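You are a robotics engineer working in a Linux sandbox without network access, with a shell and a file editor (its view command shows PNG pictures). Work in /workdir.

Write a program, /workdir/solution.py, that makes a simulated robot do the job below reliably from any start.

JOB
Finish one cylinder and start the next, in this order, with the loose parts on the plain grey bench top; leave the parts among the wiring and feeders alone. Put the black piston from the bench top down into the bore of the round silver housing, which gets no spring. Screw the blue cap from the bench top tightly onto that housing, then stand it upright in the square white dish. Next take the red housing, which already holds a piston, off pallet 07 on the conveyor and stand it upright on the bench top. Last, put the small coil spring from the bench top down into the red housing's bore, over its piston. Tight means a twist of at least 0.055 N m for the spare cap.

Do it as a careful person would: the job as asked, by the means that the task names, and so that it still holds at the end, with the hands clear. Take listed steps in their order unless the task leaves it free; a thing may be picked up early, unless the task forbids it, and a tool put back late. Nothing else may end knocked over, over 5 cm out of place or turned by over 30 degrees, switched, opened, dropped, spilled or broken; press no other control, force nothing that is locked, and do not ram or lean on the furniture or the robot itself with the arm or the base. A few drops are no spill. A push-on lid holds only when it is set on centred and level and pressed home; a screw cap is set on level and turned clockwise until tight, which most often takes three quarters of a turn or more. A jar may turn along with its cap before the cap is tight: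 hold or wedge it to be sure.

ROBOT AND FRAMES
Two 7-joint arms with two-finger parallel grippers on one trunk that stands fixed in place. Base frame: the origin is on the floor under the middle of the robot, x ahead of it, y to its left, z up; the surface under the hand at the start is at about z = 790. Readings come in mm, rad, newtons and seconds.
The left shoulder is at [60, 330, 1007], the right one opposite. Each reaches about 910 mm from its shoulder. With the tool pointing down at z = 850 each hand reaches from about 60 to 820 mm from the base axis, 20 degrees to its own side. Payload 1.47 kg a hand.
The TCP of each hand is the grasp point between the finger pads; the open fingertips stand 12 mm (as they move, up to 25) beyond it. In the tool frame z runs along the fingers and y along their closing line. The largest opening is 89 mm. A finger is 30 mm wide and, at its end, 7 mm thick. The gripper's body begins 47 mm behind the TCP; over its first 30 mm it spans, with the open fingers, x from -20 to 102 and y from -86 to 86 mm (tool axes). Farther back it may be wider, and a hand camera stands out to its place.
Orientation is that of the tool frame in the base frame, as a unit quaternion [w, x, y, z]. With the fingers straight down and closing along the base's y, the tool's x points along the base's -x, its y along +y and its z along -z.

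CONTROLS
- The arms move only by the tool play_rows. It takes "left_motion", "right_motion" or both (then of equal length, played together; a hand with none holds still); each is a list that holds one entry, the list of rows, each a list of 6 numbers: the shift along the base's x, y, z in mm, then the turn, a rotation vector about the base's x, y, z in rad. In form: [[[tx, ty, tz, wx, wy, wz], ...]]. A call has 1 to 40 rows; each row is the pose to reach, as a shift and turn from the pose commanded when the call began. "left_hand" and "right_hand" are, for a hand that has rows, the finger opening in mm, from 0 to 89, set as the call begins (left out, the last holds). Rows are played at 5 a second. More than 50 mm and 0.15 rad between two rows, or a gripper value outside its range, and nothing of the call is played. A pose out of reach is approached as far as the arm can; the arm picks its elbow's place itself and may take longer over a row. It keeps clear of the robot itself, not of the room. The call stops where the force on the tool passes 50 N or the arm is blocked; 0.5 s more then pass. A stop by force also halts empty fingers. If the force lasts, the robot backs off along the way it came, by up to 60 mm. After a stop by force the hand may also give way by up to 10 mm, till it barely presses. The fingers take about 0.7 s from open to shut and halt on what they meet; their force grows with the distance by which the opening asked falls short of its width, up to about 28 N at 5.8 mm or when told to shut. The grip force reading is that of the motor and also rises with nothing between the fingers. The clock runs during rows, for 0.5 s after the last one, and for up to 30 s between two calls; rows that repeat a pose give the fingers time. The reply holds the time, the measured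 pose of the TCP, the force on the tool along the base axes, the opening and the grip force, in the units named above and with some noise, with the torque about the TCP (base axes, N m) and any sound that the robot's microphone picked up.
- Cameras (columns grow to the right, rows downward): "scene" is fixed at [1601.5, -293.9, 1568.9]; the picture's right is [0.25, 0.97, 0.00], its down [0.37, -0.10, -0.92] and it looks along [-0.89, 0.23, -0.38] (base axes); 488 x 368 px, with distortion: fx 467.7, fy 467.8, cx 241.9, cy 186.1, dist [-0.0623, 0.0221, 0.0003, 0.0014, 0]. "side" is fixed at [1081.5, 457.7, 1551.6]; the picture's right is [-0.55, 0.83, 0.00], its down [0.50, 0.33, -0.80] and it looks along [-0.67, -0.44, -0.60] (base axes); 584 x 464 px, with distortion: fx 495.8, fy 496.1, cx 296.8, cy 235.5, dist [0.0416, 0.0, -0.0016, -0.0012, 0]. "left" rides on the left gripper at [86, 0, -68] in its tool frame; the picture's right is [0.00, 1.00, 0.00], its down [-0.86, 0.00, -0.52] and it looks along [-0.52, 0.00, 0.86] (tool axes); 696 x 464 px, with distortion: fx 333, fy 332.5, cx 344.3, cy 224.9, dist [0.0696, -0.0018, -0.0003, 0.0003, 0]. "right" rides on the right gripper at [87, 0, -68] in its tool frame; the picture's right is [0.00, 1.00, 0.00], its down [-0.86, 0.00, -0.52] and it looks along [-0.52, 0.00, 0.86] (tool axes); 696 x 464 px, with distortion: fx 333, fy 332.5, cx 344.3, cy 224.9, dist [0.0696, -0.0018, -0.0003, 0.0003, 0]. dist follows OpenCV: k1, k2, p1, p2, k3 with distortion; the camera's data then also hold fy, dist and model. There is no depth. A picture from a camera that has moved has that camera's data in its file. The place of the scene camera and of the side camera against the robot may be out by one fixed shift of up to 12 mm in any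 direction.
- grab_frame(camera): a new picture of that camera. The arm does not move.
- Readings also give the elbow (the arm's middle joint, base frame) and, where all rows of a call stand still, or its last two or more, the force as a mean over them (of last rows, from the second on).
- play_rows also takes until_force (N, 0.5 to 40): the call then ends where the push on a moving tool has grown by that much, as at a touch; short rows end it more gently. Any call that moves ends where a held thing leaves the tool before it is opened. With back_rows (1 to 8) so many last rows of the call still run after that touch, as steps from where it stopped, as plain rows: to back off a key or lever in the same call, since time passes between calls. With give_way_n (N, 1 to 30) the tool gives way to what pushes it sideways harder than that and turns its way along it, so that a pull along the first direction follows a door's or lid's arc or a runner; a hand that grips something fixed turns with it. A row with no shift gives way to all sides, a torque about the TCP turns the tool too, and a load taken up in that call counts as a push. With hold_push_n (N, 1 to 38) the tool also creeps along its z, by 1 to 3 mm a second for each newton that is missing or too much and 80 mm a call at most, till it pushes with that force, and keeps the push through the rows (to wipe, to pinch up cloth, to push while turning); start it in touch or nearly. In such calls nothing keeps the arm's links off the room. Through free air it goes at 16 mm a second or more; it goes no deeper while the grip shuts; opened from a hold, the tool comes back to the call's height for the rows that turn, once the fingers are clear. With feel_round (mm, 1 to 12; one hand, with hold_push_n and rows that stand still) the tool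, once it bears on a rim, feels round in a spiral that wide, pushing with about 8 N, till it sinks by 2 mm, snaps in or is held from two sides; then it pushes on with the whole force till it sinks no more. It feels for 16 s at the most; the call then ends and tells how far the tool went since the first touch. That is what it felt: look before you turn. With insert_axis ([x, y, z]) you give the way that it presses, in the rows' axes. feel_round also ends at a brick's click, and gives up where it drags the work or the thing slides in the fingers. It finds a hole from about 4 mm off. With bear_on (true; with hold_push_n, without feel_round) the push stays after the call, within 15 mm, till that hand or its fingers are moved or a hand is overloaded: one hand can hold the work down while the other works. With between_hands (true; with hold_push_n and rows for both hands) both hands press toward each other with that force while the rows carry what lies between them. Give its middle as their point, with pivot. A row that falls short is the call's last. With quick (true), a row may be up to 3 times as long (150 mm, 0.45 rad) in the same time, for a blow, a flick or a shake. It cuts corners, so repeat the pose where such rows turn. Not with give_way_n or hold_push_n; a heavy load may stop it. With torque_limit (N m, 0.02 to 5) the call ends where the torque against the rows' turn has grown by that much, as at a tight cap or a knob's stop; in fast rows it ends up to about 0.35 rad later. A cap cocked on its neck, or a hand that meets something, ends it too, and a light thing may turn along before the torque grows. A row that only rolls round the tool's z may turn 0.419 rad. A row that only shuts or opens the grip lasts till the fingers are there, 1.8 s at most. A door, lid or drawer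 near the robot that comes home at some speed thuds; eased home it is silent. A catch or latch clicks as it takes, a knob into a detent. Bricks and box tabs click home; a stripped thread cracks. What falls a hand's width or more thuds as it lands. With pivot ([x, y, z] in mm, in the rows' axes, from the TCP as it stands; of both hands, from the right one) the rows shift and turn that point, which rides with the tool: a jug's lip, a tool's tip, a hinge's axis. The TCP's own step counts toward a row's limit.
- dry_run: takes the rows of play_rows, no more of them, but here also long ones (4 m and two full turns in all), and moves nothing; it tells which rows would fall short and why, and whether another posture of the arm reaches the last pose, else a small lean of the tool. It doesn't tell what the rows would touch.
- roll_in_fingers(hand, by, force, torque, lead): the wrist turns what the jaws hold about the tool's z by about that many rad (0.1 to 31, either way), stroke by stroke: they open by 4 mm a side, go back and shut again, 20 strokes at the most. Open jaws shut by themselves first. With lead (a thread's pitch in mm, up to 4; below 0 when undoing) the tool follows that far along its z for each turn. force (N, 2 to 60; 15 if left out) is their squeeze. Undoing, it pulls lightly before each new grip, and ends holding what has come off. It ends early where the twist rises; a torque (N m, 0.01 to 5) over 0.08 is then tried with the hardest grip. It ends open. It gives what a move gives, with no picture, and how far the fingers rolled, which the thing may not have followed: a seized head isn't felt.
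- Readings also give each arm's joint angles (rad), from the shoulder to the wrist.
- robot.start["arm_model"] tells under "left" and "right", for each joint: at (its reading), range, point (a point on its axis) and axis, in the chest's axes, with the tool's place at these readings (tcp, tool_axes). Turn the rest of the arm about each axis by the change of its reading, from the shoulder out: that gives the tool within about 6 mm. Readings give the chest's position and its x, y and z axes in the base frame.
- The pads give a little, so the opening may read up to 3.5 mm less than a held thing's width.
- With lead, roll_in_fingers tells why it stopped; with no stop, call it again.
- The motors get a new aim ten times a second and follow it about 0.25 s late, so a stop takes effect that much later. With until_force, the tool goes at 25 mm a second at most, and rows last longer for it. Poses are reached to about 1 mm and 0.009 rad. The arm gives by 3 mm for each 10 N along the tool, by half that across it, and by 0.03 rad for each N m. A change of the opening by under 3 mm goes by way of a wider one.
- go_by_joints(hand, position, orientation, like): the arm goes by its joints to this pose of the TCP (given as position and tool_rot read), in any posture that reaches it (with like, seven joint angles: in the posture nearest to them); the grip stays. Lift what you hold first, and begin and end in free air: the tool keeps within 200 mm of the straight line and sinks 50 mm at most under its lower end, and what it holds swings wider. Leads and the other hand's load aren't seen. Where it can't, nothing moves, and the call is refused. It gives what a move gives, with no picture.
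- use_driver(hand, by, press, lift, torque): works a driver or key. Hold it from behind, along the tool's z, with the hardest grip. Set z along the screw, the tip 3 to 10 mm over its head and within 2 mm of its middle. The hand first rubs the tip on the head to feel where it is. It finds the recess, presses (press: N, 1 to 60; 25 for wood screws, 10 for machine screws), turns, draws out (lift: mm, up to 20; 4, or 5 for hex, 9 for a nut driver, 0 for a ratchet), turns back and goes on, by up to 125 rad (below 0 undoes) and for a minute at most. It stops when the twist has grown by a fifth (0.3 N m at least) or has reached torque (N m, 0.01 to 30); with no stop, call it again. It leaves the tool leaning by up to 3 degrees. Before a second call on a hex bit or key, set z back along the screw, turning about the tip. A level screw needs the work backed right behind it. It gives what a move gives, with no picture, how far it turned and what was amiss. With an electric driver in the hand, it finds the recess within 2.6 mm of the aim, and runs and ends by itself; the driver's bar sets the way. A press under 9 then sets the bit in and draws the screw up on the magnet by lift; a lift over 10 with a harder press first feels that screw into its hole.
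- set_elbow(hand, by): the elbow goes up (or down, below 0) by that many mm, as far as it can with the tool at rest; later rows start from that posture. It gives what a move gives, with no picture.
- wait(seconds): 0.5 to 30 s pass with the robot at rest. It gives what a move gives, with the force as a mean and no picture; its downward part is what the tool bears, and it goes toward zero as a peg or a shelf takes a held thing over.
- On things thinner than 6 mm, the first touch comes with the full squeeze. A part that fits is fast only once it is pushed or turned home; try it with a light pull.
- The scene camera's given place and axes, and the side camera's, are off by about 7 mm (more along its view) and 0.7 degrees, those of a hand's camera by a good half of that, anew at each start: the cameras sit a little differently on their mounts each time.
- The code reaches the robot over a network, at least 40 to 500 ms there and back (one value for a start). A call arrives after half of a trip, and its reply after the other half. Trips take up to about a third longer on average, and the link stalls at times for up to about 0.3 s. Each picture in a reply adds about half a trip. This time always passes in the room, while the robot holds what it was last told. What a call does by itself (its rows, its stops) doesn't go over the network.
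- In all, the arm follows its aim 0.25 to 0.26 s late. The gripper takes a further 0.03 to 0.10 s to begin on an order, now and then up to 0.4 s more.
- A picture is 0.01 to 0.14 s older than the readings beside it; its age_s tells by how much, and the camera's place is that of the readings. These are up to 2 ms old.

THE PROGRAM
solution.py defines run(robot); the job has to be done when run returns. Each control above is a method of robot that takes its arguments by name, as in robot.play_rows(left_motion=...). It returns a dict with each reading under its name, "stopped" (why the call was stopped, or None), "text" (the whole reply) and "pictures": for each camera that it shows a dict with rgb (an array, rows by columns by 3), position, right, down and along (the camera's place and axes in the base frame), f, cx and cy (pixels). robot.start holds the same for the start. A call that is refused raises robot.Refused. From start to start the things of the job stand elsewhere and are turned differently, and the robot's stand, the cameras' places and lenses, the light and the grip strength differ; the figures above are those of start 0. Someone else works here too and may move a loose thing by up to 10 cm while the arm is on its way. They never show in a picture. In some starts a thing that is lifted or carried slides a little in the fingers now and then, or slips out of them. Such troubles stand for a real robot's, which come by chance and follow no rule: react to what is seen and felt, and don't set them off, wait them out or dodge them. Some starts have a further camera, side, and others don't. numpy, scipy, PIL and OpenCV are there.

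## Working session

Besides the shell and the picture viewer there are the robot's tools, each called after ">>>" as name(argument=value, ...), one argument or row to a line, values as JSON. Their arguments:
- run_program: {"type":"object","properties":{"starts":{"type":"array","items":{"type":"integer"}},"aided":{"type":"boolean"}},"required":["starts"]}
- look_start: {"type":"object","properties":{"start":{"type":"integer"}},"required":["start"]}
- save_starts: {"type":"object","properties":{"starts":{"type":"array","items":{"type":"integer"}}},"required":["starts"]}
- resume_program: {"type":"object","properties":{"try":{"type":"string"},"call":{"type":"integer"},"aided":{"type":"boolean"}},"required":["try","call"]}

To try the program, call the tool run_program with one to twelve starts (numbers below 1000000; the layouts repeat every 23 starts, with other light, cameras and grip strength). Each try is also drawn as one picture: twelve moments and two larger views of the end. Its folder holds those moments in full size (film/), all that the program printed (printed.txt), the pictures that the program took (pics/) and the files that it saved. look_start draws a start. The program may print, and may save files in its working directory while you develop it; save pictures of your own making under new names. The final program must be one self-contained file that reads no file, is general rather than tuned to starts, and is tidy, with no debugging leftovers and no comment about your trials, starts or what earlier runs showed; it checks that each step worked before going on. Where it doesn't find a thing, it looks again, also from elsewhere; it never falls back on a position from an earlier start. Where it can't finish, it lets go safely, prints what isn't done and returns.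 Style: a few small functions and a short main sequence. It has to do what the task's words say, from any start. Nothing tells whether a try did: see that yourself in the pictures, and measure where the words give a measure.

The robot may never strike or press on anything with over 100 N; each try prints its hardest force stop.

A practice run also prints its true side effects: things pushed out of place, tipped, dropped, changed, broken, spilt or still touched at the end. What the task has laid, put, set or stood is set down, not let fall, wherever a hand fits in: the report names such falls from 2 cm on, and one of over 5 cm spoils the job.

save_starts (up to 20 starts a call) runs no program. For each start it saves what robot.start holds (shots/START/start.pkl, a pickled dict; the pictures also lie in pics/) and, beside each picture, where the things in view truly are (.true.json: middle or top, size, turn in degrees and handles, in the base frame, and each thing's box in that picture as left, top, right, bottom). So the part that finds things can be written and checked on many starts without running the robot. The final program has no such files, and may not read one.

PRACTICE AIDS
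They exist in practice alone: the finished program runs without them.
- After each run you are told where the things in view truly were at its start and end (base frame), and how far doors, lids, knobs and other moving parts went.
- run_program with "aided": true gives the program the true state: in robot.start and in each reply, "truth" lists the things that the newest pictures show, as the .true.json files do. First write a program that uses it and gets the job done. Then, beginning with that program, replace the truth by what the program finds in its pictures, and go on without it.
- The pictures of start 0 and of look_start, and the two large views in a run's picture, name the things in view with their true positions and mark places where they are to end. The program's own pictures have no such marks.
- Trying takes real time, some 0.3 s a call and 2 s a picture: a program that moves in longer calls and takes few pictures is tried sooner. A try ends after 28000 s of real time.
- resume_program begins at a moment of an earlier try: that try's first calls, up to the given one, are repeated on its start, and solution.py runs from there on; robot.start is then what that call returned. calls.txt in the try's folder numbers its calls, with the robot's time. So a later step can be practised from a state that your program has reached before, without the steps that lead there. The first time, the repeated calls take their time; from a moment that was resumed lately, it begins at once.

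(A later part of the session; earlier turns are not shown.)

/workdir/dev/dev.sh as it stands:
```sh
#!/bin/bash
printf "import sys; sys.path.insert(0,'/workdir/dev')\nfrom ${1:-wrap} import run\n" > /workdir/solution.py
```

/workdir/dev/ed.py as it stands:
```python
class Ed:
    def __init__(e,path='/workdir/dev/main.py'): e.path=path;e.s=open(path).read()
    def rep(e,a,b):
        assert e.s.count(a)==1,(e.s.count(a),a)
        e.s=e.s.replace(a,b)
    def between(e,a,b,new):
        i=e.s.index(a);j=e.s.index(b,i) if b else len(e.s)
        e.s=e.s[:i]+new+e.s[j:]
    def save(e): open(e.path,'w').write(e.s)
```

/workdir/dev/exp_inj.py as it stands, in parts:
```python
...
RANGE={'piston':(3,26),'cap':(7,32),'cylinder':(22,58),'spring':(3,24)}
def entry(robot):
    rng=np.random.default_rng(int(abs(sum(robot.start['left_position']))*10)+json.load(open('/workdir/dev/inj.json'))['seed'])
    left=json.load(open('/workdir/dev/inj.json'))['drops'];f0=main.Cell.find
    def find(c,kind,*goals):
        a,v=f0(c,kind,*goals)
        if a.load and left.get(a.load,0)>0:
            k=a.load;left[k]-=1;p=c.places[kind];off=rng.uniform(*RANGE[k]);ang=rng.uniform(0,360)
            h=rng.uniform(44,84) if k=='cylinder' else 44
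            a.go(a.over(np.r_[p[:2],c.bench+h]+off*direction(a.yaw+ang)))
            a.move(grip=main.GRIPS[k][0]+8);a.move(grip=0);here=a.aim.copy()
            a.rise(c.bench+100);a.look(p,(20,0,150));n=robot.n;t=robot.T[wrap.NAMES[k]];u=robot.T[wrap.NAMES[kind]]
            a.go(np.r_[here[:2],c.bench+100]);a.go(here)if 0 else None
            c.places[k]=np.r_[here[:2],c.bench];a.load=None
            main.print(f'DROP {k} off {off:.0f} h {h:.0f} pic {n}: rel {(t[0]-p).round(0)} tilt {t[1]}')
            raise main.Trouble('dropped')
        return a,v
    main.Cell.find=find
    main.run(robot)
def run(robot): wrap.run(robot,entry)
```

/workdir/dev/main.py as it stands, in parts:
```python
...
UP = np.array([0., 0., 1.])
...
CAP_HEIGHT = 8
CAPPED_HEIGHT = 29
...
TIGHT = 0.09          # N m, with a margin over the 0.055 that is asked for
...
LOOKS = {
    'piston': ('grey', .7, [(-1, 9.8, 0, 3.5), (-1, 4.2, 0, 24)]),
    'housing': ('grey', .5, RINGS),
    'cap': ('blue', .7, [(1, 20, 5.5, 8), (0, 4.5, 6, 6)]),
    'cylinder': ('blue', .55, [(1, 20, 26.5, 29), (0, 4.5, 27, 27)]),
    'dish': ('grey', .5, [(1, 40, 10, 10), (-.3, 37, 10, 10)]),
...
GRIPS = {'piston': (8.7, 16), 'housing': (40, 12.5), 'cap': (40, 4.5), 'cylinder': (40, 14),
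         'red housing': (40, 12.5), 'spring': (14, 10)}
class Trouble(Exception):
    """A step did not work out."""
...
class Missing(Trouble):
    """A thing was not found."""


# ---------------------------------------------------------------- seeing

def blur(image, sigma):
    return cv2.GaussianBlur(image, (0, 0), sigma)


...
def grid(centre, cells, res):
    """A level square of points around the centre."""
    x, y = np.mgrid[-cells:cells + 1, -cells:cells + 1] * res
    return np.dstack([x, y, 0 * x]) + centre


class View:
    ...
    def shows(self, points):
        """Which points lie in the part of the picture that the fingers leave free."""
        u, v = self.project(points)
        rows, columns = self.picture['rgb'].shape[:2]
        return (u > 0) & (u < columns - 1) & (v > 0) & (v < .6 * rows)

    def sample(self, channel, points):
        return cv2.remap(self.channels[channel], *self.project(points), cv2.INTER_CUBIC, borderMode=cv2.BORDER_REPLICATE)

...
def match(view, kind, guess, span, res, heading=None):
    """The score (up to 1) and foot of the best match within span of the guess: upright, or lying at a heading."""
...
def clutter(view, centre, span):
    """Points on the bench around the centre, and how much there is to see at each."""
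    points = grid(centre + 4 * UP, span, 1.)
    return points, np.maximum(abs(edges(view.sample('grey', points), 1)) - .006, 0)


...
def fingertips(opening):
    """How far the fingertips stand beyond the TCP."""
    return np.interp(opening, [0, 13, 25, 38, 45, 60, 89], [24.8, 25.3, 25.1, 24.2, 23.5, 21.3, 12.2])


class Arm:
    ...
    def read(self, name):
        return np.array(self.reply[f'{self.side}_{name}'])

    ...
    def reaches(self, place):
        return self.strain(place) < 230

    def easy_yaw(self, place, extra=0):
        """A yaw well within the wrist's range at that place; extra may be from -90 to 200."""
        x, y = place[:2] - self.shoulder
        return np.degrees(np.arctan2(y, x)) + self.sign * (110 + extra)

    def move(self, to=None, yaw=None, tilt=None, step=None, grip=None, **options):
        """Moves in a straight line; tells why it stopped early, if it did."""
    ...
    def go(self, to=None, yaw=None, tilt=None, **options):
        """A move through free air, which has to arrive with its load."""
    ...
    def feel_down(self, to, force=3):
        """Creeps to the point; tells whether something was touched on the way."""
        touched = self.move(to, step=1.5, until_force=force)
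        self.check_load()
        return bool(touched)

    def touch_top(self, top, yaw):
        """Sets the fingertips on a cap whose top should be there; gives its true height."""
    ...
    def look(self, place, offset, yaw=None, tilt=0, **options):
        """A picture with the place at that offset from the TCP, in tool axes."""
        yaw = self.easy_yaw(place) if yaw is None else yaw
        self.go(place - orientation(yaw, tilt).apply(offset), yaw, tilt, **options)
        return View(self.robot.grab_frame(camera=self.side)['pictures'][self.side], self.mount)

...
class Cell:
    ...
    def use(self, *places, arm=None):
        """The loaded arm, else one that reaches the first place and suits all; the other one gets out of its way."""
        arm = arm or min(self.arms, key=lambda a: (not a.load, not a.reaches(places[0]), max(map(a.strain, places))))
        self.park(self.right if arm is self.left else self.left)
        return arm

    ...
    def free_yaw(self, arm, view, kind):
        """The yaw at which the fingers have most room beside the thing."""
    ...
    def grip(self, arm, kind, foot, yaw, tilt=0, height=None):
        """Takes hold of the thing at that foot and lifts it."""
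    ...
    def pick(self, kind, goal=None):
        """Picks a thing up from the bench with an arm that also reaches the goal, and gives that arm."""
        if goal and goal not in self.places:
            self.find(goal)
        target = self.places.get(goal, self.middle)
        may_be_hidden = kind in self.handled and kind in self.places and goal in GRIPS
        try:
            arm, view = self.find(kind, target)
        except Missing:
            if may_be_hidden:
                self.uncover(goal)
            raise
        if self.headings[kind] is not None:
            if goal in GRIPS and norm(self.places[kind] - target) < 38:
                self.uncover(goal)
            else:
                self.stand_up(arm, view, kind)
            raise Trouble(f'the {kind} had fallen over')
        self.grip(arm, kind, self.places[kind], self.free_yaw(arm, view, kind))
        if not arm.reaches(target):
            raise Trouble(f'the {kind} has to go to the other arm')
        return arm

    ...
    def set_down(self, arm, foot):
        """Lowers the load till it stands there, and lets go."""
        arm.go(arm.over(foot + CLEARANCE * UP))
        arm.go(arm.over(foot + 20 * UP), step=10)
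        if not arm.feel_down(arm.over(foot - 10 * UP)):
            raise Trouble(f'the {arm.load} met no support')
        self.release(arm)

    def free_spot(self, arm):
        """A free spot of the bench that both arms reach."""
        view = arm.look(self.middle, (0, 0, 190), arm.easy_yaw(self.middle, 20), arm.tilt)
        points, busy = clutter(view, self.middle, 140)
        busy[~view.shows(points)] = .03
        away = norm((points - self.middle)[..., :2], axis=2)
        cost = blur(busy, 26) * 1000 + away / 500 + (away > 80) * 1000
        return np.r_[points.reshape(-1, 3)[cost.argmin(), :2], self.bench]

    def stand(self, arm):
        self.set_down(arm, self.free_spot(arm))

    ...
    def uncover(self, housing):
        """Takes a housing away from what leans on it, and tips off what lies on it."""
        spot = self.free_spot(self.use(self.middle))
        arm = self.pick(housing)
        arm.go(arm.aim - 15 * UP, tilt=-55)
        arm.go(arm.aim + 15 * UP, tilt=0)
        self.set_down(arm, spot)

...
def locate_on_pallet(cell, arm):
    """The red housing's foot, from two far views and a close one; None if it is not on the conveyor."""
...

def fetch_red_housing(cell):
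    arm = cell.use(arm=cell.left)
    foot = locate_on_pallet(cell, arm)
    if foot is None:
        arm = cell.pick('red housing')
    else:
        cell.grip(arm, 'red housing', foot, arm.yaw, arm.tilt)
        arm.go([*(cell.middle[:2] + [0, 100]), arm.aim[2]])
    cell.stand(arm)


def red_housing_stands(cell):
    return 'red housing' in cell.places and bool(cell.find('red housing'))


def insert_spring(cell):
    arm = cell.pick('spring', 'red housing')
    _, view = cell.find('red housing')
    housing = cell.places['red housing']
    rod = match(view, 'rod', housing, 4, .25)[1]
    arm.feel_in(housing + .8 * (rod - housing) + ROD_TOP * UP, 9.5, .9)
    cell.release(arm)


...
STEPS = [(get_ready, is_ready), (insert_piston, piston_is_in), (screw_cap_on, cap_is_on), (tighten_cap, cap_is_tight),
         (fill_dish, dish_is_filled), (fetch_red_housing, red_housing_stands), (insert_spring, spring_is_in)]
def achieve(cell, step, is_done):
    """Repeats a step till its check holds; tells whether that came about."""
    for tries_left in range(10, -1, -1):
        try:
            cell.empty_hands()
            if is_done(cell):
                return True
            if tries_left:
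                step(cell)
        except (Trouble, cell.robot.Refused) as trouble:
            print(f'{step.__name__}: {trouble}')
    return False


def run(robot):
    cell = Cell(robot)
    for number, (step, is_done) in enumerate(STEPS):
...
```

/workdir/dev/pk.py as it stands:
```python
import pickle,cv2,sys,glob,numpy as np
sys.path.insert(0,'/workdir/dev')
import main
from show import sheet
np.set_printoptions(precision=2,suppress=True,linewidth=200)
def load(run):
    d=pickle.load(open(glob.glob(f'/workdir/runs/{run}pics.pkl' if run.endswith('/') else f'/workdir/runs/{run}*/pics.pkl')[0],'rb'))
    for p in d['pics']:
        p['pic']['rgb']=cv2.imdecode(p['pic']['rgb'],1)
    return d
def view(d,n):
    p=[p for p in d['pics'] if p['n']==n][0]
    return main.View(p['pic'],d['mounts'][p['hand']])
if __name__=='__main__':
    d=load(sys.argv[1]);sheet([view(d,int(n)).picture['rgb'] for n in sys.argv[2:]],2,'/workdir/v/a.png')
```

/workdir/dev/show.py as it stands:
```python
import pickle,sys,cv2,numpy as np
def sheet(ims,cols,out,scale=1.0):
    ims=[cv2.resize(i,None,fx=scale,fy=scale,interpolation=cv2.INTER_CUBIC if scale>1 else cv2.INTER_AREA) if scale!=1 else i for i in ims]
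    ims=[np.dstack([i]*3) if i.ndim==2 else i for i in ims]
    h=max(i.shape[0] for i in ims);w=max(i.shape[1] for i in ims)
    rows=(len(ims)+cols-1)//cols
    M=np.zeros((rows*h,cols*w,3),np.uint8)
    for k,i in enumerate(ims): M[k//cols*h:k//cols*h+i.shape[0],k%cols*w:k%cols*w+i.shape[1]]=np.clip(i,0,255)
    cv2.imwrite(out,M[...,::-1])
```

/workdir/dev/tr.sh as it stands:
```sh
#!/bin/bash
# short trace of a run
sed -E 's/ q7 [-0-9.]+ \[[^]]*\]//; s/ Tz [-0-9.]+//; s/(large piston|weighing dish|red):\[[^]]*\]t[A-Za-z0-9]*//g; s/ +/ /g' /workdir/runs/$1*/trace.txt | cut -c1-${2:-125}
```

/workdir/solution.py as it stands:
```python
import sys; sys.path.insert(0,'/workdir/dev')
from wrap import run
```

```bash
cd /workdir/dev; python - <<'E'
from ed import Ed
e=Ed()
e.rep('''    """A thing was not found."""
''','''    """A thing was not found."""


class Hopeless(Exception):
    """Trying again would not help."""
''')
e.rep("""        self.grip(arm, kind, self.places[kind], self.free_yaw(arm, view, kind))
""","""        foot, yaw = self.places[kind], self.free_yaw(arm, view, kind)
        if kind == 'cap' and foot[2] > self.bench + 2:      # its thin edge has to be met, and not what it lies on
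            foot[2] = arm.touch_top(foot + CAP_HEIGHT * UP, yaw) - CAP_HEIGHT + .3
            arm.go(arm.aim + 15 * UP)
        self.grip(arm, kind, foot, yaw)
""")
e.between("    def free_spot(self, arm):","    def stand(self","""    def free_spot(self, arm, shift=(0, 0, 0)):
        \"\"\"A free spot of the bench that both arms reach, near its middle or that far from it.\"\"\"
        centre = self.middle + shift
        view = arm.look(centre, (0, 0, 190), arm.easy_yaw(centre, 20), arm.tilt)
        points, busy = clutter(view, centre, 140)
        busy[~view.shows(points)] = .03
        away = norm((points - centre)[..., :2], axis=2)
        cost = blur(busy, 26) * 1000 + away / 500 + (away > 80) * 1000
        return np.r_[points.reshape(-1, 3)[cost.argmin(), :2], self.bench]

""")
e.between("def fetch_red_housing","def insert_spring","""def fetch_red_housing(cell):
    arm = cell.use(arm=cell.left)
    spot = cell.free_spot(arm, (40, 80, 0))
    foot = locate_on_pallet(cell, arm)
    if foot is None:
        cell.stand(cell.pick('red housing'))
    else:
        cell.grip(arm, 'red housing', foot, arm.yaw, arm.tilt)
        arm.go([*(foot + .45 * (spot - foot))[:2], arm.aim[2]], arm.easy_yaw(spot, 65))     # clear of the conveyor
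        cell.set_down(arm, spot)


def red_housing_stands(cell):
    if 'red housing' not in cell.places:
        return False
    _, view = cell.find('red housing')
    if match(view, 'rod', cell.places['red housing'], 4, .25)[0] < LOOKS['rod'][1]:
        raise Hopeless('the red housing is upside down or has lost its piston')
    return True


""")
e.rep("""            print(f'{step.__name__}: {trouble}')
    return False
""","""            print(f'{step.__name__}: {trouble}')
        except Hopeless as reason:
            print(f'{step.__name__}: {reason}')
            break
    return False
""")
e.save()
s=open('exp_inj.py').read()
s=s.replace("off=rng.uniform(*RANGE[k])","off=rng.uniform(*json.load(open('/workdir/dev/inj.json')).get('range',RANGE)[k])")
s=s.replace("if k=='cylinder' else 44","if k=='cylinder' else rng.uniform(30,44)").replace("rng.uniform(44,84)","44")
s=s.replace("a.move(grip=0);here=a.aim.copy()","a.move(grip=0);here=a.aim.copy();a.load=None")
s=s.replace("n=robot.n;t=robot.T[wrap.NAMES[k]];u=robot.T[wrap.NAMES[kind]]","n=robot.n").replace(": rel {(t[0]-p).round(0)} tilt {t[1]}","")
s=s.replace("    main.run(robot)","    main.STEPS[:]=main.STEPS[:json.load(open('/workdir/dev/inj.json')).get('steps',9)]\n    main.run(robot)")
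open('exp_inj.py','w').write(s)
E
echo '{"seed":1,"drops":{"cap":3},"range":{"cap":[0,14]},"steps":4}' > inj.json; ./dev.sh exp_inj
```

```text
(no output)
```

>>> run_program(
  starts=[2,6,11,15],
)

```text
start 2: the program ran to its end; ended at 1122 s after 564 calls; force stops 0; side effects: none; picture: runs/050_start2/film.png
truly, at the start (base frame, mm): large piston middle [306.0, 52.0, 802.0], turned -51.0 degrees; housing silver top [517.0, 85.0, 793.0], turned -172.0 degrees; large-bore housing middle [517.0, 85.0, 802.0], turned 110.0 degrees; weighing dish top [365.0, -178.0, 793.0], turned 30.0 degrees; large-bore housing middle [742.0, 363.0, 973.0], turned -100.0 degrees; assembly bench top top [430.0, -400.0, 790.0], turned -90.0 degrees; coil spring middle [447.0, -34.0, 798.0], turned -142.0 degrees; housing red top [742.0, 363.0, 964.0], turned -90.0 degrees; weighing dish middle [365.0, -178.0, 795.0], turned 30.0 degrees; small piston middle [460.0, -197.0, 802.0], turned -90.0 degrees; spare cap middle [400.0, -20.0, 794.0], turned -90.0 degrees; near limit switch middle [600.0, 398.0, 939.0], slid to -0.0 (shut 0.0, open 4.0)
truly, at the end (base frame, mm): large piston middle [338.0, -34.0, 805.0], turned -23.0 degrees; housing silver top [338.0, -35.0, 793.0], turned -172.0 degrees; large-bore housing middle [338.0, -35.0, 802.0], turned 110.0 degrees; weighing dish top [365.0, -178.0, 793.0], turned 30.0 degrees; large-bore housing middle [742.0, 363.0, 973.0], turned -100.0 degrees; assembly bench top top [430.0, -400.0, 790.0], turned -90.0 degrees; coil spring middle [447.0, -34.0, 798.0], turned -142.0 degrees; housing red top [742.0, 363.0, 964.0], turned -90.0 degrees; near limit switch middle [600.0, 398.0, 939.0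], slid to -0.0 (shut 0.0, open 4.0); weighing dish middle [365.0, -178.0, 795.0], turned 30.0 degrees; small piston middle [460.0, -197.0, 802.0], turned -90.0 degrees
truly, parts that move: near limit switch slides from 0 (shut) to 4 (open) mm: -0 at the start, -0 to -0 on the way, -0 at the end; gauge plunger slides from 0 (shut) to 55 (open) mm: -0 at the start, -0 to -0 on the way, -0 at the end; spring slide slides from 0 (shut) to 80 (open) mm: 0 at the start, 0 to 0 on the way, 0 at the end; conveyor clamp knob turns from 0 (shut) to 180 (open) degrees: 0 at the start, 0 to 0 on the way, 0 at the end
DROP cap off 7 h 37 pic 96
screw_cap_on: dropped
DROP cap off 9 h 40 pic 119
screw_cap_on: dropped
screw_cap_on: the cap had fallen over
screw_cap_on: the cap cannot be found
screw_cap_on: the cap cannot be found
screw_cap_on: the cap cannot be found
screw_cap_on: the cap cannot be found
screw_cap_on: the cap cannot be found
screw_cap_on: the cap cannot be found
screw_cap_on: the cap cannot be found
Not done: screw_cap_on, tighten_cap

start 6: the program ran to its end; ended at 1405 s after 711 calls; force stops 0; side effects: none; picture: runs/050_start6/film.png
truly, at the start (base frame, mm): large piston middle [397.0, -269.0, 802.0], turned 46.0 degrees; housing silver top [478.0, 199.0, 793.0], turned 11.0 degrees; large-bore housing middle [478.0, 199.0, 802.0], turned -68.0 degrees; weighing dish top [448.0, -142.0, 793.0], turned -84.0 degrees; large-bore housing middle [742.0, 363.0, 973.0], turned -100.0 degrees; assembly bench top top [430.0, -400.0, 790.0], turned -90.0 degrees; coil spring middle [572.0, 117.0, 798.0], turned -125.0 degrees; housing red top [742.0, 363.0, 964.0], turned -90.0 degrees; near limit switch middle [600.0, 398.0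, 939.0], slid to -0.0 (shut 0.0, open 4.0); spare cap middle [400.0, -20.0, 794.0], turned -90.0 degrees; weighing dish middle [448.0, -142.0, 795.0], turned -84.0 degrees
truly, at the end (base frame, mm): large piston middle [453.0, -150.0, 805.0], turned 57.0 degrees; housing silver top [480.0, 199.0, 793.0], turned 17.0 degrees; large-bore housing middle [480.0, 199.0, 802.0], turned -61.0 degrees; weighing dish top [448.0, -142.0, 793.0], turned -84.0 degrees; large-bore housing middle [742.0, 363.0, 973.0], turned -100.0 degrees; assembly bench top top [430.0, -400.0, 790.0], turned -90.0 degrees; coil spring middle [572.0, 117.0, 798.0], turned -125.0 degrees; housing red top [742.0, 363.0, 964.0], turned -90.0 degrees; near limit switch middle [600.0, 398.0, 939.0], slid to -0.0 (shut 0.0, open 4.0); small piston middle [460.0, -236.0, 802.0], turned -90.0 degrees
truly, parts that move: near limit switch slides from 0 (shut) to 4 (open) mm: -0 at the start, -0 to -0 on the way, -0 at the end; spring slide slides from 0 (shut) to 80 (open) mm: 0 at the start, 0 to 0 on the way, 0 at the end; gauge plunger slides from 0 (shut) to 55 (open) mm: -0 at the start, -0 to -0 on the way, -0 at the end; conveyor clamp knob turns from 0 (shut) to 180 (open) degrees: 0 at the start, 0 to 0 on the way, 0 at the end; clamp link slides from -5 (shut) to 5 (open) mm: 0 at the start, 0 to 0 on the way, 0 at the end
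insert_piston: the piston slipped out of the fingers
insert_piston: the housing slipped out of the fingers
insert_piston: the piston cannot be found
insert_piston: the piston cannot be found
insert_piston: the piston cannot be found
insert_piston: the piston cannot be found
insert_piston: the piston cannot be found
insert_piston: the piston cannot be found
insert_piston: the piston cannot be found
insert_piston: the piston cannot be found
Not done: insert_piston, screw_cap_on, tighten_cap

start 11: the program ran to its end; ended at 368 s after 234 calls; force stops 0; side effects: none; picture: runs/050_start11/film.png
truly, at the start (base frame, mm): large piston middle [248.0, 246.0, 802.0], turned 140.0 degrees; housing silver top [572.0, -51.0, 793.0], turned 155.0 degrees; large-bore housing middle [572.0, -51.0, 802.0], turned 77.0 degrees; weighing dish top [480.0, 212.0, 793.0], turned -65.0 degrees; large-bore housing middle [742.0, 413.0, 973.0], turned -100.0 degrees; assembly bench top top [430.0, -350.0, 790.0], turned -90.0 degrees; coil spring middle [274.0, -20.0, 798.0], turned 60.0 degrees; housing red top [742.0, 413.0, 964.0], turned -90.0 degrees; small piston middle [408.0, -70.0, 802.0], turned -90.0 degrees; weighing dish middle [480.0, 212.0, 795.0], turned -65.0 degrees; spare cap middle [400.0, 30.0, 794.0], turned -90.0 degrees
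truly, at the end (base frame, mm): large piston middle [583.0, -43.0, 805.0], turned -98.0 degrees; housing silver top [582.0, -43.0, 793.0], turned 30.0 degrees; large-bore housing middle [582.0, -43.0, 802.0], turned -48.0 degrees; weighing dish top [480.0, 212.0, 793.0], turned -65.0 degrees; large-bore housing middle [742.0, 413.0, 973.0], turned -100.0 degrees; assembly bench top top [430.0, -350.0, 790.0], turned -90.0 degrees; coil spring middle [274.0, -20.0, 798.0], turned 60.0 degrees; housing red top [742.0, 413.0, 964.0], turned -90.0 degrees
truly, parts that move: gauge plunger slides from 0 (shut) to 55 (open) mm: -0 at the start, -0 to -0 on the way, -0 at the end; spring slide slides from 0 (shut) to 80 (open) mm: 0 at the start, 0 to 0 on the way, 0 at the end
DROP cap off 5 h 36 pic 107
screw_cap_on: dropped
screw_cap_on: the fingers missed the cap
DROP cap off 10 h 44 pic 142
screw_cap_on: dropped
screw_cap_on: the cap had fallen over
DROP cap off 8 h 32 pic 192
screw_cap_on: dropped

start 15: the program ran to its end; ended at 664 s after 398 calls; force stops 0; side effects: none; picture: runs/050_start15/film.png
truly, at the start (base frame, mm): large piston middle [564.0, -21.0, 802.0], turned -35.0 degrees; housing silver top [329.0, -72.0, 793.0], turned -161.0 degrees; large-bore housing middle [329.0, -72.0, 802.0], turned 121.0 degrees; weighing dish top [472.0, -138.0, 793.0], turned 90.0 degrees; large-bore housing middle [742.0, 313.0, 973.0], turned -100.0 degrees; assembly bench top top [430.0, -450.0, 790.0], turned -90.0 degrees; coil spring middle [592.0, 39.0, 798.0], turned 84.0 degrees; housing red top [742.0, 313.0, 964.0], turned -90.0 degrees
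truly, at the end (base frame, mm): large piston middle [403.0, -15.0, 805.0], turned -60.0 degrees; housing silver top [404.0, -15.0, 793.0], turned 173.0 degrees; large-bore housing middle [404.0, -15.0, 802.0], turned 95.0 degrees; weighing dish top [472.0, -138.0, 793.0], turned 90.0 degrees; large-bore housing middle [742.0, 313.0, 973.0], turned -100.0 degrees; assembly bench top top [430.0, -450.0, 790.0], turned -90.0 degrees; coil spring middle [592.0, 39.0, 798.0], turned 84.0 degrees; housing red top [742.0, 313.0, 964.0], turned -90.0 degrees; near limit switch middle [600.0, 348.0, 939.0], slid to -0.0 (shut 0.0, open 4.0); small piston middle [460.0, -212.0, 802.0], turned -90.0 degrees
truly, parts that move: near limit switch slides from 0 (shut) to 4 (open) mm: -0 at the start, -0 to -0 on the way, -0 at the end; gauge plunger slides from 0 (shut) to 55 (open) mm: -0 at the start, -0 to -0 on the way, -0 at the end; spring slide slides from 0 (shut) to 80 (open) mm: 0 at the start, 0 to 0 on the way, 0 at the end; conveyor clamp knob turns from 0 (shut) to 180 (open) degrees: 0 at the start, 0 to 0 on the way, 0 at the end
DROP cap off 5 h 44 pic 88
screw_cap_on: dropped
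screw_cap_on: the fingers missed the cap
screw_cap_on: the housing cannot be found
screw_cap_on: the housing cannot be found
screw_cap_on: the housing cannot be found
screw_cap_on: the housing cannot be found
screw_cap_on: the housing cannot be found
screw_cap_on: the housing cannot be found
screw_cap_on: the housing cannot be found
screw_cap_on: the housing cannot be found
Not done: screw_cap_on, tighten_cap
```

```bash
cd /workdir; g(){ grep -v -E "^[0-9]+ PIC [0-9]+ [a-z]+ $|match |fallen cap 0.[0-3]" | cut -c1-110; }; dev/tr.sh 050_start15 130 | sed -n '/DROP/,$p' | g | head -44; echo; dev/tr.sh 050_start11 130 | sed -n '/DROP/,$p' | g | head -22
```

```text
>>> DROP cap off 5 h 44 pic 88
>>> screw_cap_on: dropped
90 144.6 l [356.2 -28.6 875. ] F [-0.1 -0.2 0.2] g 0.0 
>>> identify cap 0.89 [324.99 -72.92 25. ] None
92 147.9 l [324.8 -72.4 874.6] F [-0.1 -0.6 0.4] g 20.1 {'left_hand': 20.0} 
93 148.7 l [324.5 -72.3 858. ] F [0.4 0.1 0.2] g 20.1 
94 151.3 l [324.5 -72.4 848.2] F [0.1 0. 0.6] g 20.1 {'until_force': 3} stopped in row 10 (left hand): the for
95 152.1 l [324. -72.5 862.8] F [-0.1 -0.4 -0.6] g 20.1 
96 153.4 l [324.9 -73.3 863.1] F [0.1 0.2 0.2] g 56.1 {'left_hand': 56.0} 
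97 154.2 l [324.5 -73.1 873.3] F [-0.5 -1.1 0.6] g 56.1 
98 158.7 l [324.8 -73.3 844.4] F [-0.4 -0.6 -0.6] g 56.1 {'until_force': 5} 
99 159.5 l [324.8 -73.3 844.5] F [-0.4 0.2 0.6] g 56.1 
100 161.1 l [324.7 -73.3 844.1] F [-1. 0.5 0.7] g 0.0 {'left_hand': 0.0} 
>>> screw_cap_on: the fingers missed the cap
101 162.1 l [324.7 -73.6 844.8] F [-0.4 -0.3 1.7] g 11.7 {'left_hand': 12.0} 
102 163.3 l [325.4 -72.8 874.9] F [-1.2 0.2 -0.8] g 11.7 
103 164.4 l [357.5 -29.5 875.6] F [ 0.6 -0.2 0.1] g 11.7 
>>> identify cap 0.87 [345.08 -79.11 20. ] None
105 168.2 l [377.1 -34.8 875.4] F [0.3 0.1 0.3] g 11.7 
>>> identify cap 0.88 [344.24 -78.73 20. ] None
107 172.8 l [343.7 -78.9 875.6] F [-0.6 -0.1 -0.2] g 20.0 {'left_hand': 20.0} 
108 173.6 l [343.9 -78.7 854.3] F [ 0.4 -0.2 -0.2] g 20.0 
109 174.3 l [344.4 -79.4 853.9] F [-0.7 -0.1 0.2] g 20.0 
110 176.5 l [344.2 -78.7 845.1] F [ 0. -0.8 1. ] g 20.0 {'until_force': 3} stopped in row 8 (left hand): the f
111 177.3 l [343.6 -78.7 859.4] F [ 0.6 0. -0.7] g 20.0 
112 178.1 l [343.8 -78.9 859.6] F [-0.1 -0.1 -0.7] g 55.8 {'left_hand': 56.0} 
113 178.9 l [343.7 -79.1 869.2] F [0.3 0.6 0.1] g 55.8 
114 179.7 l [343.6 -79.1 870.1] F [-0.6 0.2 -0.4] g 55.8 
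115 184.2 l [345. -79.1 841.3] F [ 0. -0.4 0.7] g 55.8 {'until_force': 5} 
116 185.0 l [345. -79.2 841.6] F [0.2 0.4 0.6] g 55.8 
117 185.8 l [344.2 -78.4 840.4] F [-0.1 -0.2 -0.7] g 55.8 
118 187.3 l [344.3 -78.4 840.7] F [0.8 0. 0.7] g 39.0 {'left_hand': 0.0} 
119 188.5 l [344.1 -78.4 885.5] F [ 0. 0.2 -1.8] g 39.0 
120 190.9 l [362.4 -27.5 862.7] F [ 0.5 0.1 -1.9] g 39.0 
>>> identify housing 0.13 [336.57 -55.85 0. ] None
122 193.7 l [316.4 -87.7 979.3] F [-0.2 -0.4 -0.3] g 39.0 
>>> screw_cap_on: the housing cannot be found
124 197.3 l [410.3 0.1 979.9] F [ 0.6 0.2 -1.2] g 39.0 
126 199.6 l [403.8 -13.7 862.7] F [ 0.8 0.8 -0.3] g 39.0 
127 200.8 l [403.8 -13.5 840.5] F [-0.8 1.4 3.9] g 39.0 
128 201.9 l [404. -13.7 840.5] F [-0.3 -0.3 0.8] g 39.0 {'until_force': 3} stopped in row 2 (left hand): the f
129 203.2 l [403.9 -13.8 840.6] F [-0.2 -0.1 -0.4] g 51.0 {'left_hand': 51.0} 
130 204.3 l [403.4 -13.3 875.5] F [ 0. 0.2 -0.3] g 51.0 
131 210.8 l [362.2 -27.5 874.7] F [ 0.6 -0.3 0.6] g 51.0 

>>> DROP cap off 5 h 36 pic 107
>>> screw_cap_on: dropped
109 159.4 r [ 573.9 -107.4 875.3] F [-0.8 0.1 0. ] g 0.0 
>>> identify cap 0.89 [566.33 -53.21 25. ] None
111 164.6 r [566. -53. 875.1] F [-0.3 -0.1 -0.8] g 20.0 {'right_hand': 20.0} 
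112 165.4 r [566.3 -52.7 858.6] F [0.2 0.1 0.4] g 20.0 
113 167.8 r [566.2 -52.9 848.4] F [-0.2 0.7 0.9] g 20.0 {'until_force': 3} stopped in row 9 (right hand): the 
114 168.6 r [565.6 -53.6 863.4] F [-0.8 -0.1 0.5] g 20.0 
115 169.8 r [565.9 -53.7 863.5] F [0.1 0. 0.5] g 55.9 {'right_hand': 56.0} 
116 170.5 r [566.5 -53.8 873.7] F [ 0.5 -0.8 -0.4] g 55.9 
117 175.1 r [565.8 -53.5 844.4] F [-0.6 0.8 -0.6] g 55.9 {'until_force': 5} 
118 175.9 r [565.9 -53.5 844.7] F [ 0.1 -0.1 0.1] g 55.9 
119 177.3 r [567. -53.1 847.1] F [0.4 0.8 4.4] g 0.1 {'right_hand': 0.0} 
>>> screw_cap_on: the fingers missed the cap
120 178.7 r [566.9 -53.2 848.1] F [-0.1 -0.6 2. ] g 12.0 {'right_hand': 12.1} 
121 179.9 r [565.5 -53.8 874. ] F [ 1.1 -0.5 -0.1] g 12.0 
122 182.7 r [ 573.8 -107.3 874.9] F [1.5 0.5 0.5] g 12.0 
>>> identify cap 0.89 [563.75 -46.18 25. ] None
124 187.7 r [563.4 -47.1 874.5] F [ 0.1 0.2 -0.3] g 20.0 {'right_hand': 20.0} 
125 188.5 r [563.9 -47.4 858.5] F [ 0.4 0.7 -0.2] g 20.0 
126 189.3 r [563.6 -46.4 858. ] F [ 0.3 0.4 -0.2] g 20.0 
127 191.7 r [563.7 -46.3 848.1] F [-0.1 0.9 0.7] g 20.0 {'until_force': 3} stopped in row 9 (right hand): the 
```

```bash
cd /workdir; g(){ grep -v -E "^[0-9]+ PIC [0-9]+ [a-z]+ $|match " | cut -c1-110; }; dev/tr.sh 050_start2 130 | sed -n '/DROP cap off 9/,$p' | g | grep -E ">>>|_hand': 0.0|stopped|thud" | head -22; echo; dev/tr.sh 050_start6 130 | grep -B2 -A22 "piston slipped" | g | head -24
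```

```text
>>> DROP cap off 9 h 40 pic 119
>>> screw_cap_on: dropped
>>> fallen cap 0.14 False [548.68 57.13 789.92] 0
>>> identify cap 0.13 [524.53 60.93 0. ] None
>>> fallen cap 0.97 True [559.08 34.81 789.92] 0
>>> identify cap 0.97 [559.08 34.81 0. ] 0
133 208.2 l [557.8 37.3 818.3] F [-0.4 0.8 -0.7] g 39.3 {'left_hand': 0.0} 
139 221.5 l [376.5 41.9 821.8] F [-0.7 1.6 2.1] g 39.3 {'until_force': 3} stopped in row 9 (left hand): the fo
>>> screw_cap_on: the cap had fallen over
>>> fallen cap 0.31 False [381.13 9.95 789.92] 0
>>> identify cap 0.31 [390.07 9.19 0. ] None
>>> fallen cap 0.31 False [388.16 11.54 789.92] 0
>>> identify cap 0.32 [383.32 2.98 25. ] None
>>> fallen cap 0.13 True [448.02 -33.31 789.92] 0
>>> identify cap 0.13 [448.02 -33.31 0. ] 0
>>> fallen cap 0.14 True [448.05 -33.32 789.92] 0
>>> identify cap 0.14 [448.05 -33.32 0. ] 0
>>> fallen cap 0.05 False [492.71 22.56 789.92] 0
>>> identify cap 0.04 [492.43 22.5 0. ] None
>>> fallen cap 0.04 False [ 473.07 -204.22 789.92] 0
>>> identify cap 0.04 [ 464.81 -211.8 0. ] None
>>> fallen cap 0.29 True [386.82 11.68 789.92] 0

67 120.8 r [ 396.3 -268.5 874.7] F [0.4 0.9 0.3] g 8.4 
68 124.3 r [441.8 -98.4 874.3] F [-0.1 1.4 -0.2] g 0.2 stopped in row 14 (right hand): the held thing left the
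>>> insert_piston: the piston slipped out of the fingers
69 125.9 r [ 442.5 -100.7 874.1] F [-0.4 -0.1 0.1] g 11.8 {'right_hand': 12.2} 
70 129.0 r [ 278.2 -400.1 1148.4] F [ 0.3 0.5 -0.3] g 88.3 {'right_hand': 89.0} 
71 132.0 l [473. 253.2 871.2] F [-0.3 -0.8 -0.3] g 88.9 
>>> identify housing 0.77 [477.87 199.18 0. ] None
>>> piston in 0.4865974 0.94853276
73 135.2 l [467. -54.3 870.8] F [-0.6 -1. -0.2] g 88.9 
>>> fallen piston 0.46 False [ 471.35 -105.86 790.02] 180
>>> identify piston 0.23 [ 427.84 -114.08 0. ] None
75 140.5 l [ 275.6 398.8 1143.7] F [0. 0.3 0.1] g 88.9 {'left_hand': 89.0} 
76 143.3 r [437.7 -78.2 977.7] F [ 0.2 -0.4 -0.3] g 88.3 
78 147.1 r [ 280.8 -398.8 1147.4] F [ 0.1 -0.1 0. ] g 88.3 {'right_hand': 89.0} 
79 150.6 l [424. 26.7 872.6] F [-0.6 -0.4 -0.4] g 88.9 
>>> fallen piston 0.41 False [407.48 -21.85 790.02] 150
>>> identify piston 0.3 [393.38 -10.46 0. ] None
81 153.8 l [ 456.9 -121.3 870.6] F [0.9 0.7 0. ] g 88.9 
>>> fallen piston 0.42 True [ 454.29 -143.17 790.02] 20
```

```bash
cd /workdir; dev/tr.sh 050_start6 130 | sed -n '/fallen piston 0.42 True/,$p' | grep -E "identify piston" | head -12; dev/tr.sh 050_start2 100 | grep -A8 "^139 "; cd dev; python - <<'E'
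import pk,cv2
from show import sheet
d=pk.load('050_start2');e=pk.load('050_start6')
N=[p['n'] for p in d['pics'] if p['n']>139][:2];M=[p['n'] for p in e['pics'] if p['n']>80][:1]
sheet([pk.view(d,n).picture['rgb'][:300,150:550] for n in N]+[pk.view(e,n).picture['rgb'][:300,150:550] for n in M],3,'/workdir/v/a.png',1.2)
E
```

```text
>>> identify piston 0.42 [ 454.29 -143.17 0. ] 20
>>> identify piston 0.24 [394. -10.37 0. ] None
>>> identify piston 0.26 [ 461.67 -231.63 25. ] None
>>> identify piston 0.28 [572.61 118.16 0. ] None
>>> identify piston 0.33 [392.48 -11.53 0. ] None
>>> identify piston 0.24 [ 462.49 -242.02 0. ] None
>>> identify piston 0.26 [572.94 118.06 0. ] None
>>> identify piston 0.25 [ 221.43 -526.43 0. ] None
>>> identify piston 0.46 [477.49 199.5 20. ] None
>>> identify piston 0.22 [399.1 -8.08 0. ] None
>>> identify piston 0.32 [393.26 -10.96 0. ] None
>>> identify piston 0.27 [573.58 118.14 0. ] None
139 221.5 l [376.5 41.9 821.8] F [-0.7 1.6 2.1] g 39.3 {'until_force': 3} stopped in row 9 (left han
140 223.4 l [376.7 40.4 822.3] F [-0.7 0.6 -0.9] g 51.2 {'left_hand': 51.3} 
141 224.9 l [376.9 40.9 874. ] F [-0.1 -0.4 -0.7] g 51.2 
>>> screw_cap_on: the cap had fallen over
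142 227.8 l [397.6 66.1 874.8] F [ 0.4 0.5 -1. ] g 51.2 
143 PIC 32 left 
>>> fallen cap 0.31 False [381.13 9.95 789.92] 0
>>> identify cap 0.31 [390.07 9.19 0. ] None
144 233.2 l [ 279.6 397.4 1149.2] F [ 0.2 -0.8 -0.2] g 88.9 {'left_hand': 89.0} 
```

View /workdir/v/a.png

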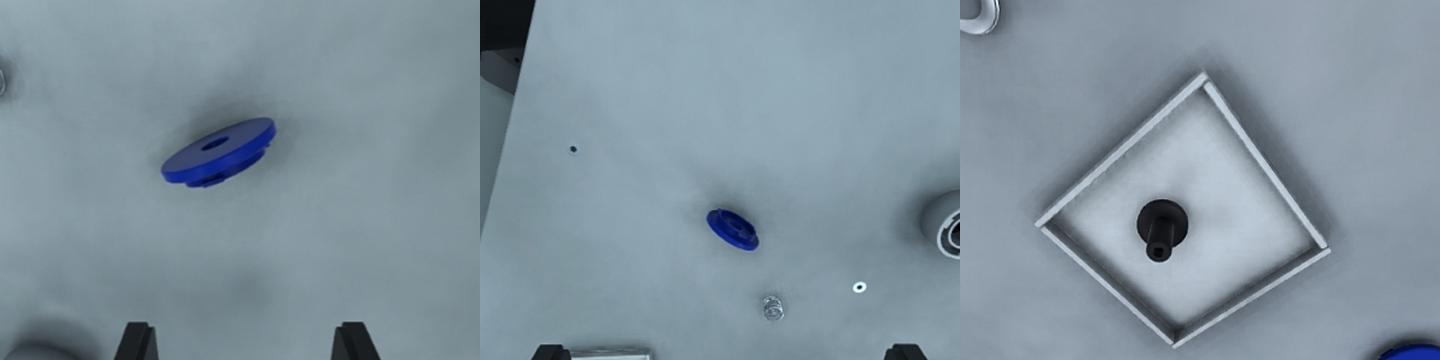

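```bash
cd /workdir/dev; python - <<'E'
from ed import Ed
e=Ed()
e.rep("""LEANS = {'piston': 105, 'spring': 90, 'cap': 180}
""","""LEANS = {'piston': 105, 'spring': 90, 'cap': 180}
ASKEW = 'askew'       # in place of a heading: the cap stands on its edge or lies on something
""")
e.rep("""    for lift in range(0, 26 if handled and kind != 'spring' else 1, 5):
""","""    for lift in [0, 3, 9, 15, 20, 25][:{'spring': 1, 'cap': 3}.get(kind, 6) if handled else 1]:
""")
e.rep("""    is_piston = kind == 'spring' and""","""    if kind == 'cap' and handled and score < LOOKS[kind][1]:
        points = grid(guess + 20 * UP, 32, 1.)
        blue = points[view.sample('blue', points) > .45]
        if len(blue) > 200:
            return blue.mean(0) - 20 * UP, ASKEW
    is_piston = kind == 'spring' and""")
e.rep("on the plain bench, or near where a coloured one was lost.","on the plain bench, or near where it was lost.")
e.rep("lost_at is not None and LOOKS[kind][0] != 'grey' and norm","lost_at is not None and norm")
e.between("        if self.headings[kind] is not None:","        if not arm.reaches(target):","""        if self.headings[kind] is not None:
            self.set_right(arm, view, kind, goal)
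            raise Trouble(f'the {kind} had landed badly')
        self.grip(arm, kind, self.places[kind], self.free_yaw(arm, view, kind))
""")
e.rep("""    def stand_up(self, arm, view, kind):""",'''    def set_right(self, arm, view, kind, housing):
        """Deals with a thing that has fallen over, or onto or against the housing that it is meant for."""
        foot = self.places[kind]
        gap = norm(foot - self.places[housing])
        if gap < 17 and self.headings[kind] == ASKEW:
            self.seat_cap(arm, foot)
        elif gap < 38:
            self.uncover(housing)
        elif self.headings[kind] == ASKEW:      # pressed from above, a cap on its edge falls right side up
            arm.go(foot + 85 * UP, grip=0)
            arm.feel_down(foot + (CAP_HEIGHT + 5 + fingertips(0)) * UP, force=8)
        else:
            self.stand_up(arm, view, kind)

    def seat_cap(self, arm, foot):
        """Squeezes the housing and the cap on it from two sides, so that the cap drops into its seat."""
        for extra in (0, 90, 0):
            arm.go(foot + 85 * UP, arm.easy_yaw(foot, extra), grip=72)
            if not arm.feel_down(foot + (GRIPS['housing'][1] + fingertips(40)) * UP, force=5):
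                arm.move(grip=0)
            arm.move(grip=72)
            arm.move(foot + 85 * UP)
        self.places['housing'] = foot
        top = arm.touch_top(foot + CAPPED_HEIGHT * UP, arm.yaw)
        print('seated', top - self.bench)
        if top < self.bench + CAPPED_HEIGHT + 2:
            self.places['cylinder'] = self.places.pop('housing')

    def stand_up(self, arm, view, kind):''')
e.rep("while len(twists) < 5 or min(twists[-2:]) < TIGHT and len(twists) < 8:","while len(twists) < 7 or min(twists[-2:]) < TIGHT and len(twists) < 9:")
e.save()
E
grep -n "def tighten_cap" -A22 main.py; echo '{"seed":1,"drops":{"cap":2},"range":{"cap":[0,14]},"steps":4}' > inj.json; sed -i 's/^def entry(robot):/def entry(robot):\n    import builtins/' exp_inj.py
```

```text
788:def tighten_cap(cell):
789-    """Presses the cylinder onto the bench, so that it holds, and turns the cap under the fingertips."""
790-    arm, _ = cell.find('cylinder')
791-    top = np.r_[cell.places['cylinder'][:2], cell.bench + CAPPED_HEIGHT]
792-    arm.touch_top(top, arm.easy_yaw(top, arm.sign * 80))
793-    print('top', arm.read('position')[2] - fingertips(20) - top[2])
794-    for _ in range(3):
795-        arm.move(hold_push_n=30)
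796-    twists = [0, 0]
797-    while len(twists) < 7 or min(twists[-2:]) < TIGHT and len(twists) < 9:
798-        arm.move(yaw=arm.yaw - 30, hold_push_n=30)
799-        twists.append(arm.read('wrist_torque')[2])
800-    print('twist', twists[2:], arm.read('position') - top - fingertips(20) * UP)
801-    is_seated = arm.read('position')[2] - fingertips(20) < top[2] + 1.5
802-    cell.twist = min(twists[-2:]) if is_seated else 0
803-    arm.resync()
804-    arm.go(arm.aim + 20 * UP, step=4)
805-    arm.rise(cell.bench + 85)
806-
807-
808-def cap_is_tight(cell):
809-    return cell.twist >= TIGHT
810-
```

```bash
cd /workdir/dev; sed -i 's/arm.easy_yaw(top, arm.sign \* 80))/arm.easy_yaw(top, 20 + arm.sign * 100))/' main.py; sed -i '/^    import builtins$/d' exp_inj.py
```

```text
(no output)
```

>>> run_program(
  starts=[2,11,15,19],
)

```text
start 2: the program ran to its end; ended at 236 s after 140 calls; force stops 0; side effects: none; picture: runs/051_start2/film.png
truly, at the start (base frame, mm): large piston middle [306.0, 52.0, 802.0], turned -51.0 degrees; housing silver top [517.0, 85.0, 793.0], turned -172.0 degrees; large-bore housing middle [517.0, 85.0, 802.0], turned 110.0 degrees; weighing dish top [365.0, -178.0, 793.0], turned 30.0 degrees; large-bore housing middle [742.0, 363.0, 973.0], turned -100.0 degrees; assembly bench top top [430.0, -400.0, 790.0], turned -90.0 degrees; coil spring middle [447.0, -34.0, 798.0], turned -142.0 degrees; housing red top [742.0, 363.0, 964.0], turned -90.0 degrees; weighing dish middle [365.0, -178.0, 795.0], turned 30.0 degrees; small piston middle [460.0, -197.0, 802.0], turned -90.0 degrees; spare cap middle [400.0, -20.0, 794.0], turned -90.0 degrees; near limit switch middle [600.0, 398.0, 939.0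], slid to -0.0 (shut 0.0, open 4.0)
truly, at the end (base frame, mm): large piston middle [521.0, 74.0, 805.0], turned 169.0 degrees; housing silver top [521.0, 73.0, 793.0], turned 22.0 degrees; large-bore housing middle [521.0, 73.0, 802.0], turned -56.0 degrees; weighing dish top [365.0, -178.0, 793.0], turned 30.0 degrees; large-bore housing middle [742.0, 363.0, 973.0], turned -100.0 degrees; assembly bench top top [430.0, -400.0, 790.0], turned -90.0 degrees; coil spring middle [447.0, -34.0, 798.0], turned -142.0 degrees; housing red top [742.0, 363.0, 964.0], turned -90.0 degrees; near limit switch middle [600.0, 398.0, 939.0], slid to -0.0 (shut 0.0, open 4.0); weighing dish middle [365.0, -178.0, 795.0], turned 30.0 degrees; small piston middle [460.0, -197.0, 802.0], turned -90.0 degrees
truly, parts that move: near limit switch slides from 0 (shut) to 4 (open) mm: -0 at the start, -0 to -0 on the way, -0 at the end; gauge plunger slides from 0 (shut) to 55 (open) mm: -0 at the start, -0 to -0 on the way, -0 at the end; spring slide slides from 0 (shut) to 80 (open) mm: 0 at the start, 0 to 0 on the way, 0 at the end
DROP cap off 7 h 37 pic 96
screw_cap_on: dropped
screw_cap_on: the cap had landed badly

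start 11: the program ran to its end; ended at 269 s after 153 calls; force stops 0; side effects: none; picture: runs/051_start11/film.png
truly, at the start (base frame, mm): large piston middle [248.0, 246.0, 802.0], turned 140.0 degrees; housing silver top [572.0, -51.0, 793.0], turned 155.0 degrees; large-bore housing middle [572.0, -51.0, 802.0], turned 77.0 degrees; weighing dish top [480.0, 212.0, 793.0], turned -65.0 degrees; large-bore housing middle [742.0, 413.0, 973.0], turned -100.0 degrees; assembly bench top top [430.0, -350.0, 790.0], turned -90.0 degrees; coil spring middle [274.0, -20.0, 798.0], turned 60.0 degrees; housing red top [742.0, 413.0, 964.0], turned -90.0 degrees; small piston middle [408.0, -70.0, 802.0], turned -90.0 degrees; weighing dish middle [480.0, 212.0, 795.0], turned -65.0 degrees; spare cap middle [400.0, 30.0, 794.0], turned -90.0 degrees
truly, at the end (base frame, mm): large piston middle [569.0, -64.0, 805.0], turned -76.0 degrees; housing silver top [569.0, -63.0, 793.0], turned 49.0 degrees; large-bore housing middle [569.0, -63.0, 802.0], turned -29.0 degrees; weighing dish top [480.0, 212.0, 793.0], turned -65.0 degrees; large-bore housing middle [742.0, 413.0, 973.0], turned -100.0 degrees; assembly bench top top [430.0, -350.0, 790.0], turned -90.0 degrees; coil spring middle [274.0, -20.0, 798.0], turned 60.0 degrees; housing red top [742.0, 413.0, 964.0], turned -90.0 degrees; weighing dish middle [480.0, 212.0, 795.0], turned -65.0 degrees
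truly, parts that move: gauge plunger slides from 0 (shut) to 55 (open) mm: -0 at the start, -0 to -0 on the way, -0 at the end; spring slide slides from 0 (shut) to 80 (open) mm: 0 at the start, 0 to 0 on the way, 0 at the end
DROP cap off 5 h 36 pic 87
screw_cap_on: dropped
screw_cap_on: the cap had landed badly
screw_cap_on: the cap had landed badly

start 15: the program ran to its end; ended at 224 s after 135 calls; force stops 0; side effects: none; picture: runs/051_start15/film.png
truly, at the start (base frame, mm): large piston middle [564.0, -21.0, 802.0], turned -35.0 degrees; housing silver top [329.0, -72.0, 793.0], turned -161.0 degrees; large-bore housing middle [329.0, -72.0, 802.0], turned 121.0 degrees; weighing dish top [472.0, -138.0, 793.0], turned 90.0 degrees; large-bore housing middle [742.0, 313.0, 973.0], turned -100.0 degrees; assembly bench top top [430.0, -450.0, 790.0], turned -90.0 degrees; coil spring middle [592.0, 39.0, 798.0], turned 84.0 degrees; housing red top [742.0, 313.0, 964.0], turned -90.0 degrees
truly, at the end (base frame, mm): large piston middle [333.0, -74.0, 805.0], turned 162.0 degrees; housing silver top [332.0, -74.0, 793.0], turned 35.0 degrees; large-bore housing middle [332.0, -74.0, 802.0], turned -43.0 degrees; weighing dish top [472.0, -138.0, 793.0], turned 90.0 degrees; large-bore housing middle [742.0, 313.0, 973.0], turned -100.0 degrees; assembly bench top top [430.0, -450.0, 790.0], turned -90.0 degrees; coil spring middle [592.0, 39.0, 798.0], turned 84.0 degrees; housing red top [742.0, 313.0, 964.0], turned -90.0 degrees; near limit switch middle [600.0, 348.0, 939.0], slid to -0.0 (shut 0.0, open 4.0); small piston middle [460.0, -212.0, 802.0], turned -90.0 degrees
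truly, parts that move: near limit switch slides from 0 (shut) to 4 (open) mm: -0 at the start, -0 to -0 on the way, -0 at the end; gauge plunger slides from 0 (shut) to 55 (open) mm: -0 at the start, -0 to -0 on the way, -0 at the end; spring slide slides from 0 (shut) to 80 (open) mm: 0 at the start, 0 to 0 on the way, 0 at the end
DROP cap off 5 h 44 pic 91
screw_cap_on: dropped
screw_cap_on: the cap had landed badly

start 19: the program ran to its end; ended at 1239 s after 618 calls; force stops 0; side effects: spare cap on the floor; picture: runs/051_start19/film.png
truly, at the start (base frame, mm): large piston middle [388.0, 176.0, 802.0], turned 52.0 degrees; housing silver top [470.0, 234.0, 793.0], turned -93.0 degrees; large-bore housing middle [470.0, 234.0, 802.0], turned -171.0 degrees; weighing dish top [548.0, 6.0, 793.0], turned -165.0 degrees; large-bore housing middle [742.0, 363.0, 973.0], turned -100.0 degrees; assembly bench top top [430.0, -400.0, 790.0], turned -90.0 degrees; coil spring middle [544.0, 114.0, 798.0], turned 175.0 degrees; housing red top [742.0, 363.0, 964.0], turned -90.0 degrees
truly, at the end (base frame, mm): large piston middle [398.0, 18.0, 805.0], turned 98.0 degrees; housing silver top [398.0, 18.0, 793.0], turned -90.0 degrees; large-bore housing middle [398.0, 18.0, 802.0], turned -168.0 degrees; weighing dish top [548.0, 6.0, 793.0], turned -165.0 degrees; large-bore housing middle [742.0, 363.0, 973.0], turned -100.0 degrees; assembly bench top top [430.0, -400.0, 790.0], turned -90.0 degrees; coil spring middle [544.0, 114.0, 798.0], turned 175.0 degrees; housing red top [742.0, 363.0, 964.0], turned -90.0 degrees
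truly, parts that move: gauge plunger slides from 0 (shut) to 55 (open) mm: -0 at the start, -0 to -0 on the way, -0 at the end; spring slide slides from 0 (shut) to 80 (open) mm: 0 at the start, 0 to 0 on the way, 0 at the end; plate clamp knob turns from 0 (shut) to 180 (open) degrees: 0 at the start, 0 to 0 on the way, 0 at the end; conveyor clamp knob turns from 0 (shut) to 180 (open) degrees: 0 at the start, 0 to 0 on the way, 0 at the end; clamp link slides from -5 (shut) to 5 (open) mm: 0 at the start, 0 to 0 on the way, 0 at the end
DROP cap off 12 h 40 pic 97
screw_cap_on: dropped
screw_cap_on: the cap cannot be found
screw_cap_on: the cap cannot be found
screw_cap_on: the cap cannot be found
screw_cap_on: the cap cannot be found
screw_cap_on: the cap cannot be found
screw_cap_on: the cap cannot be found
screw_cap_on: the cap cannot be found
screw_cap_on: the cap cannot be found
screw_cap_on: the cap cannot be found
Not done: screw_cap_on, tighten_cap
```

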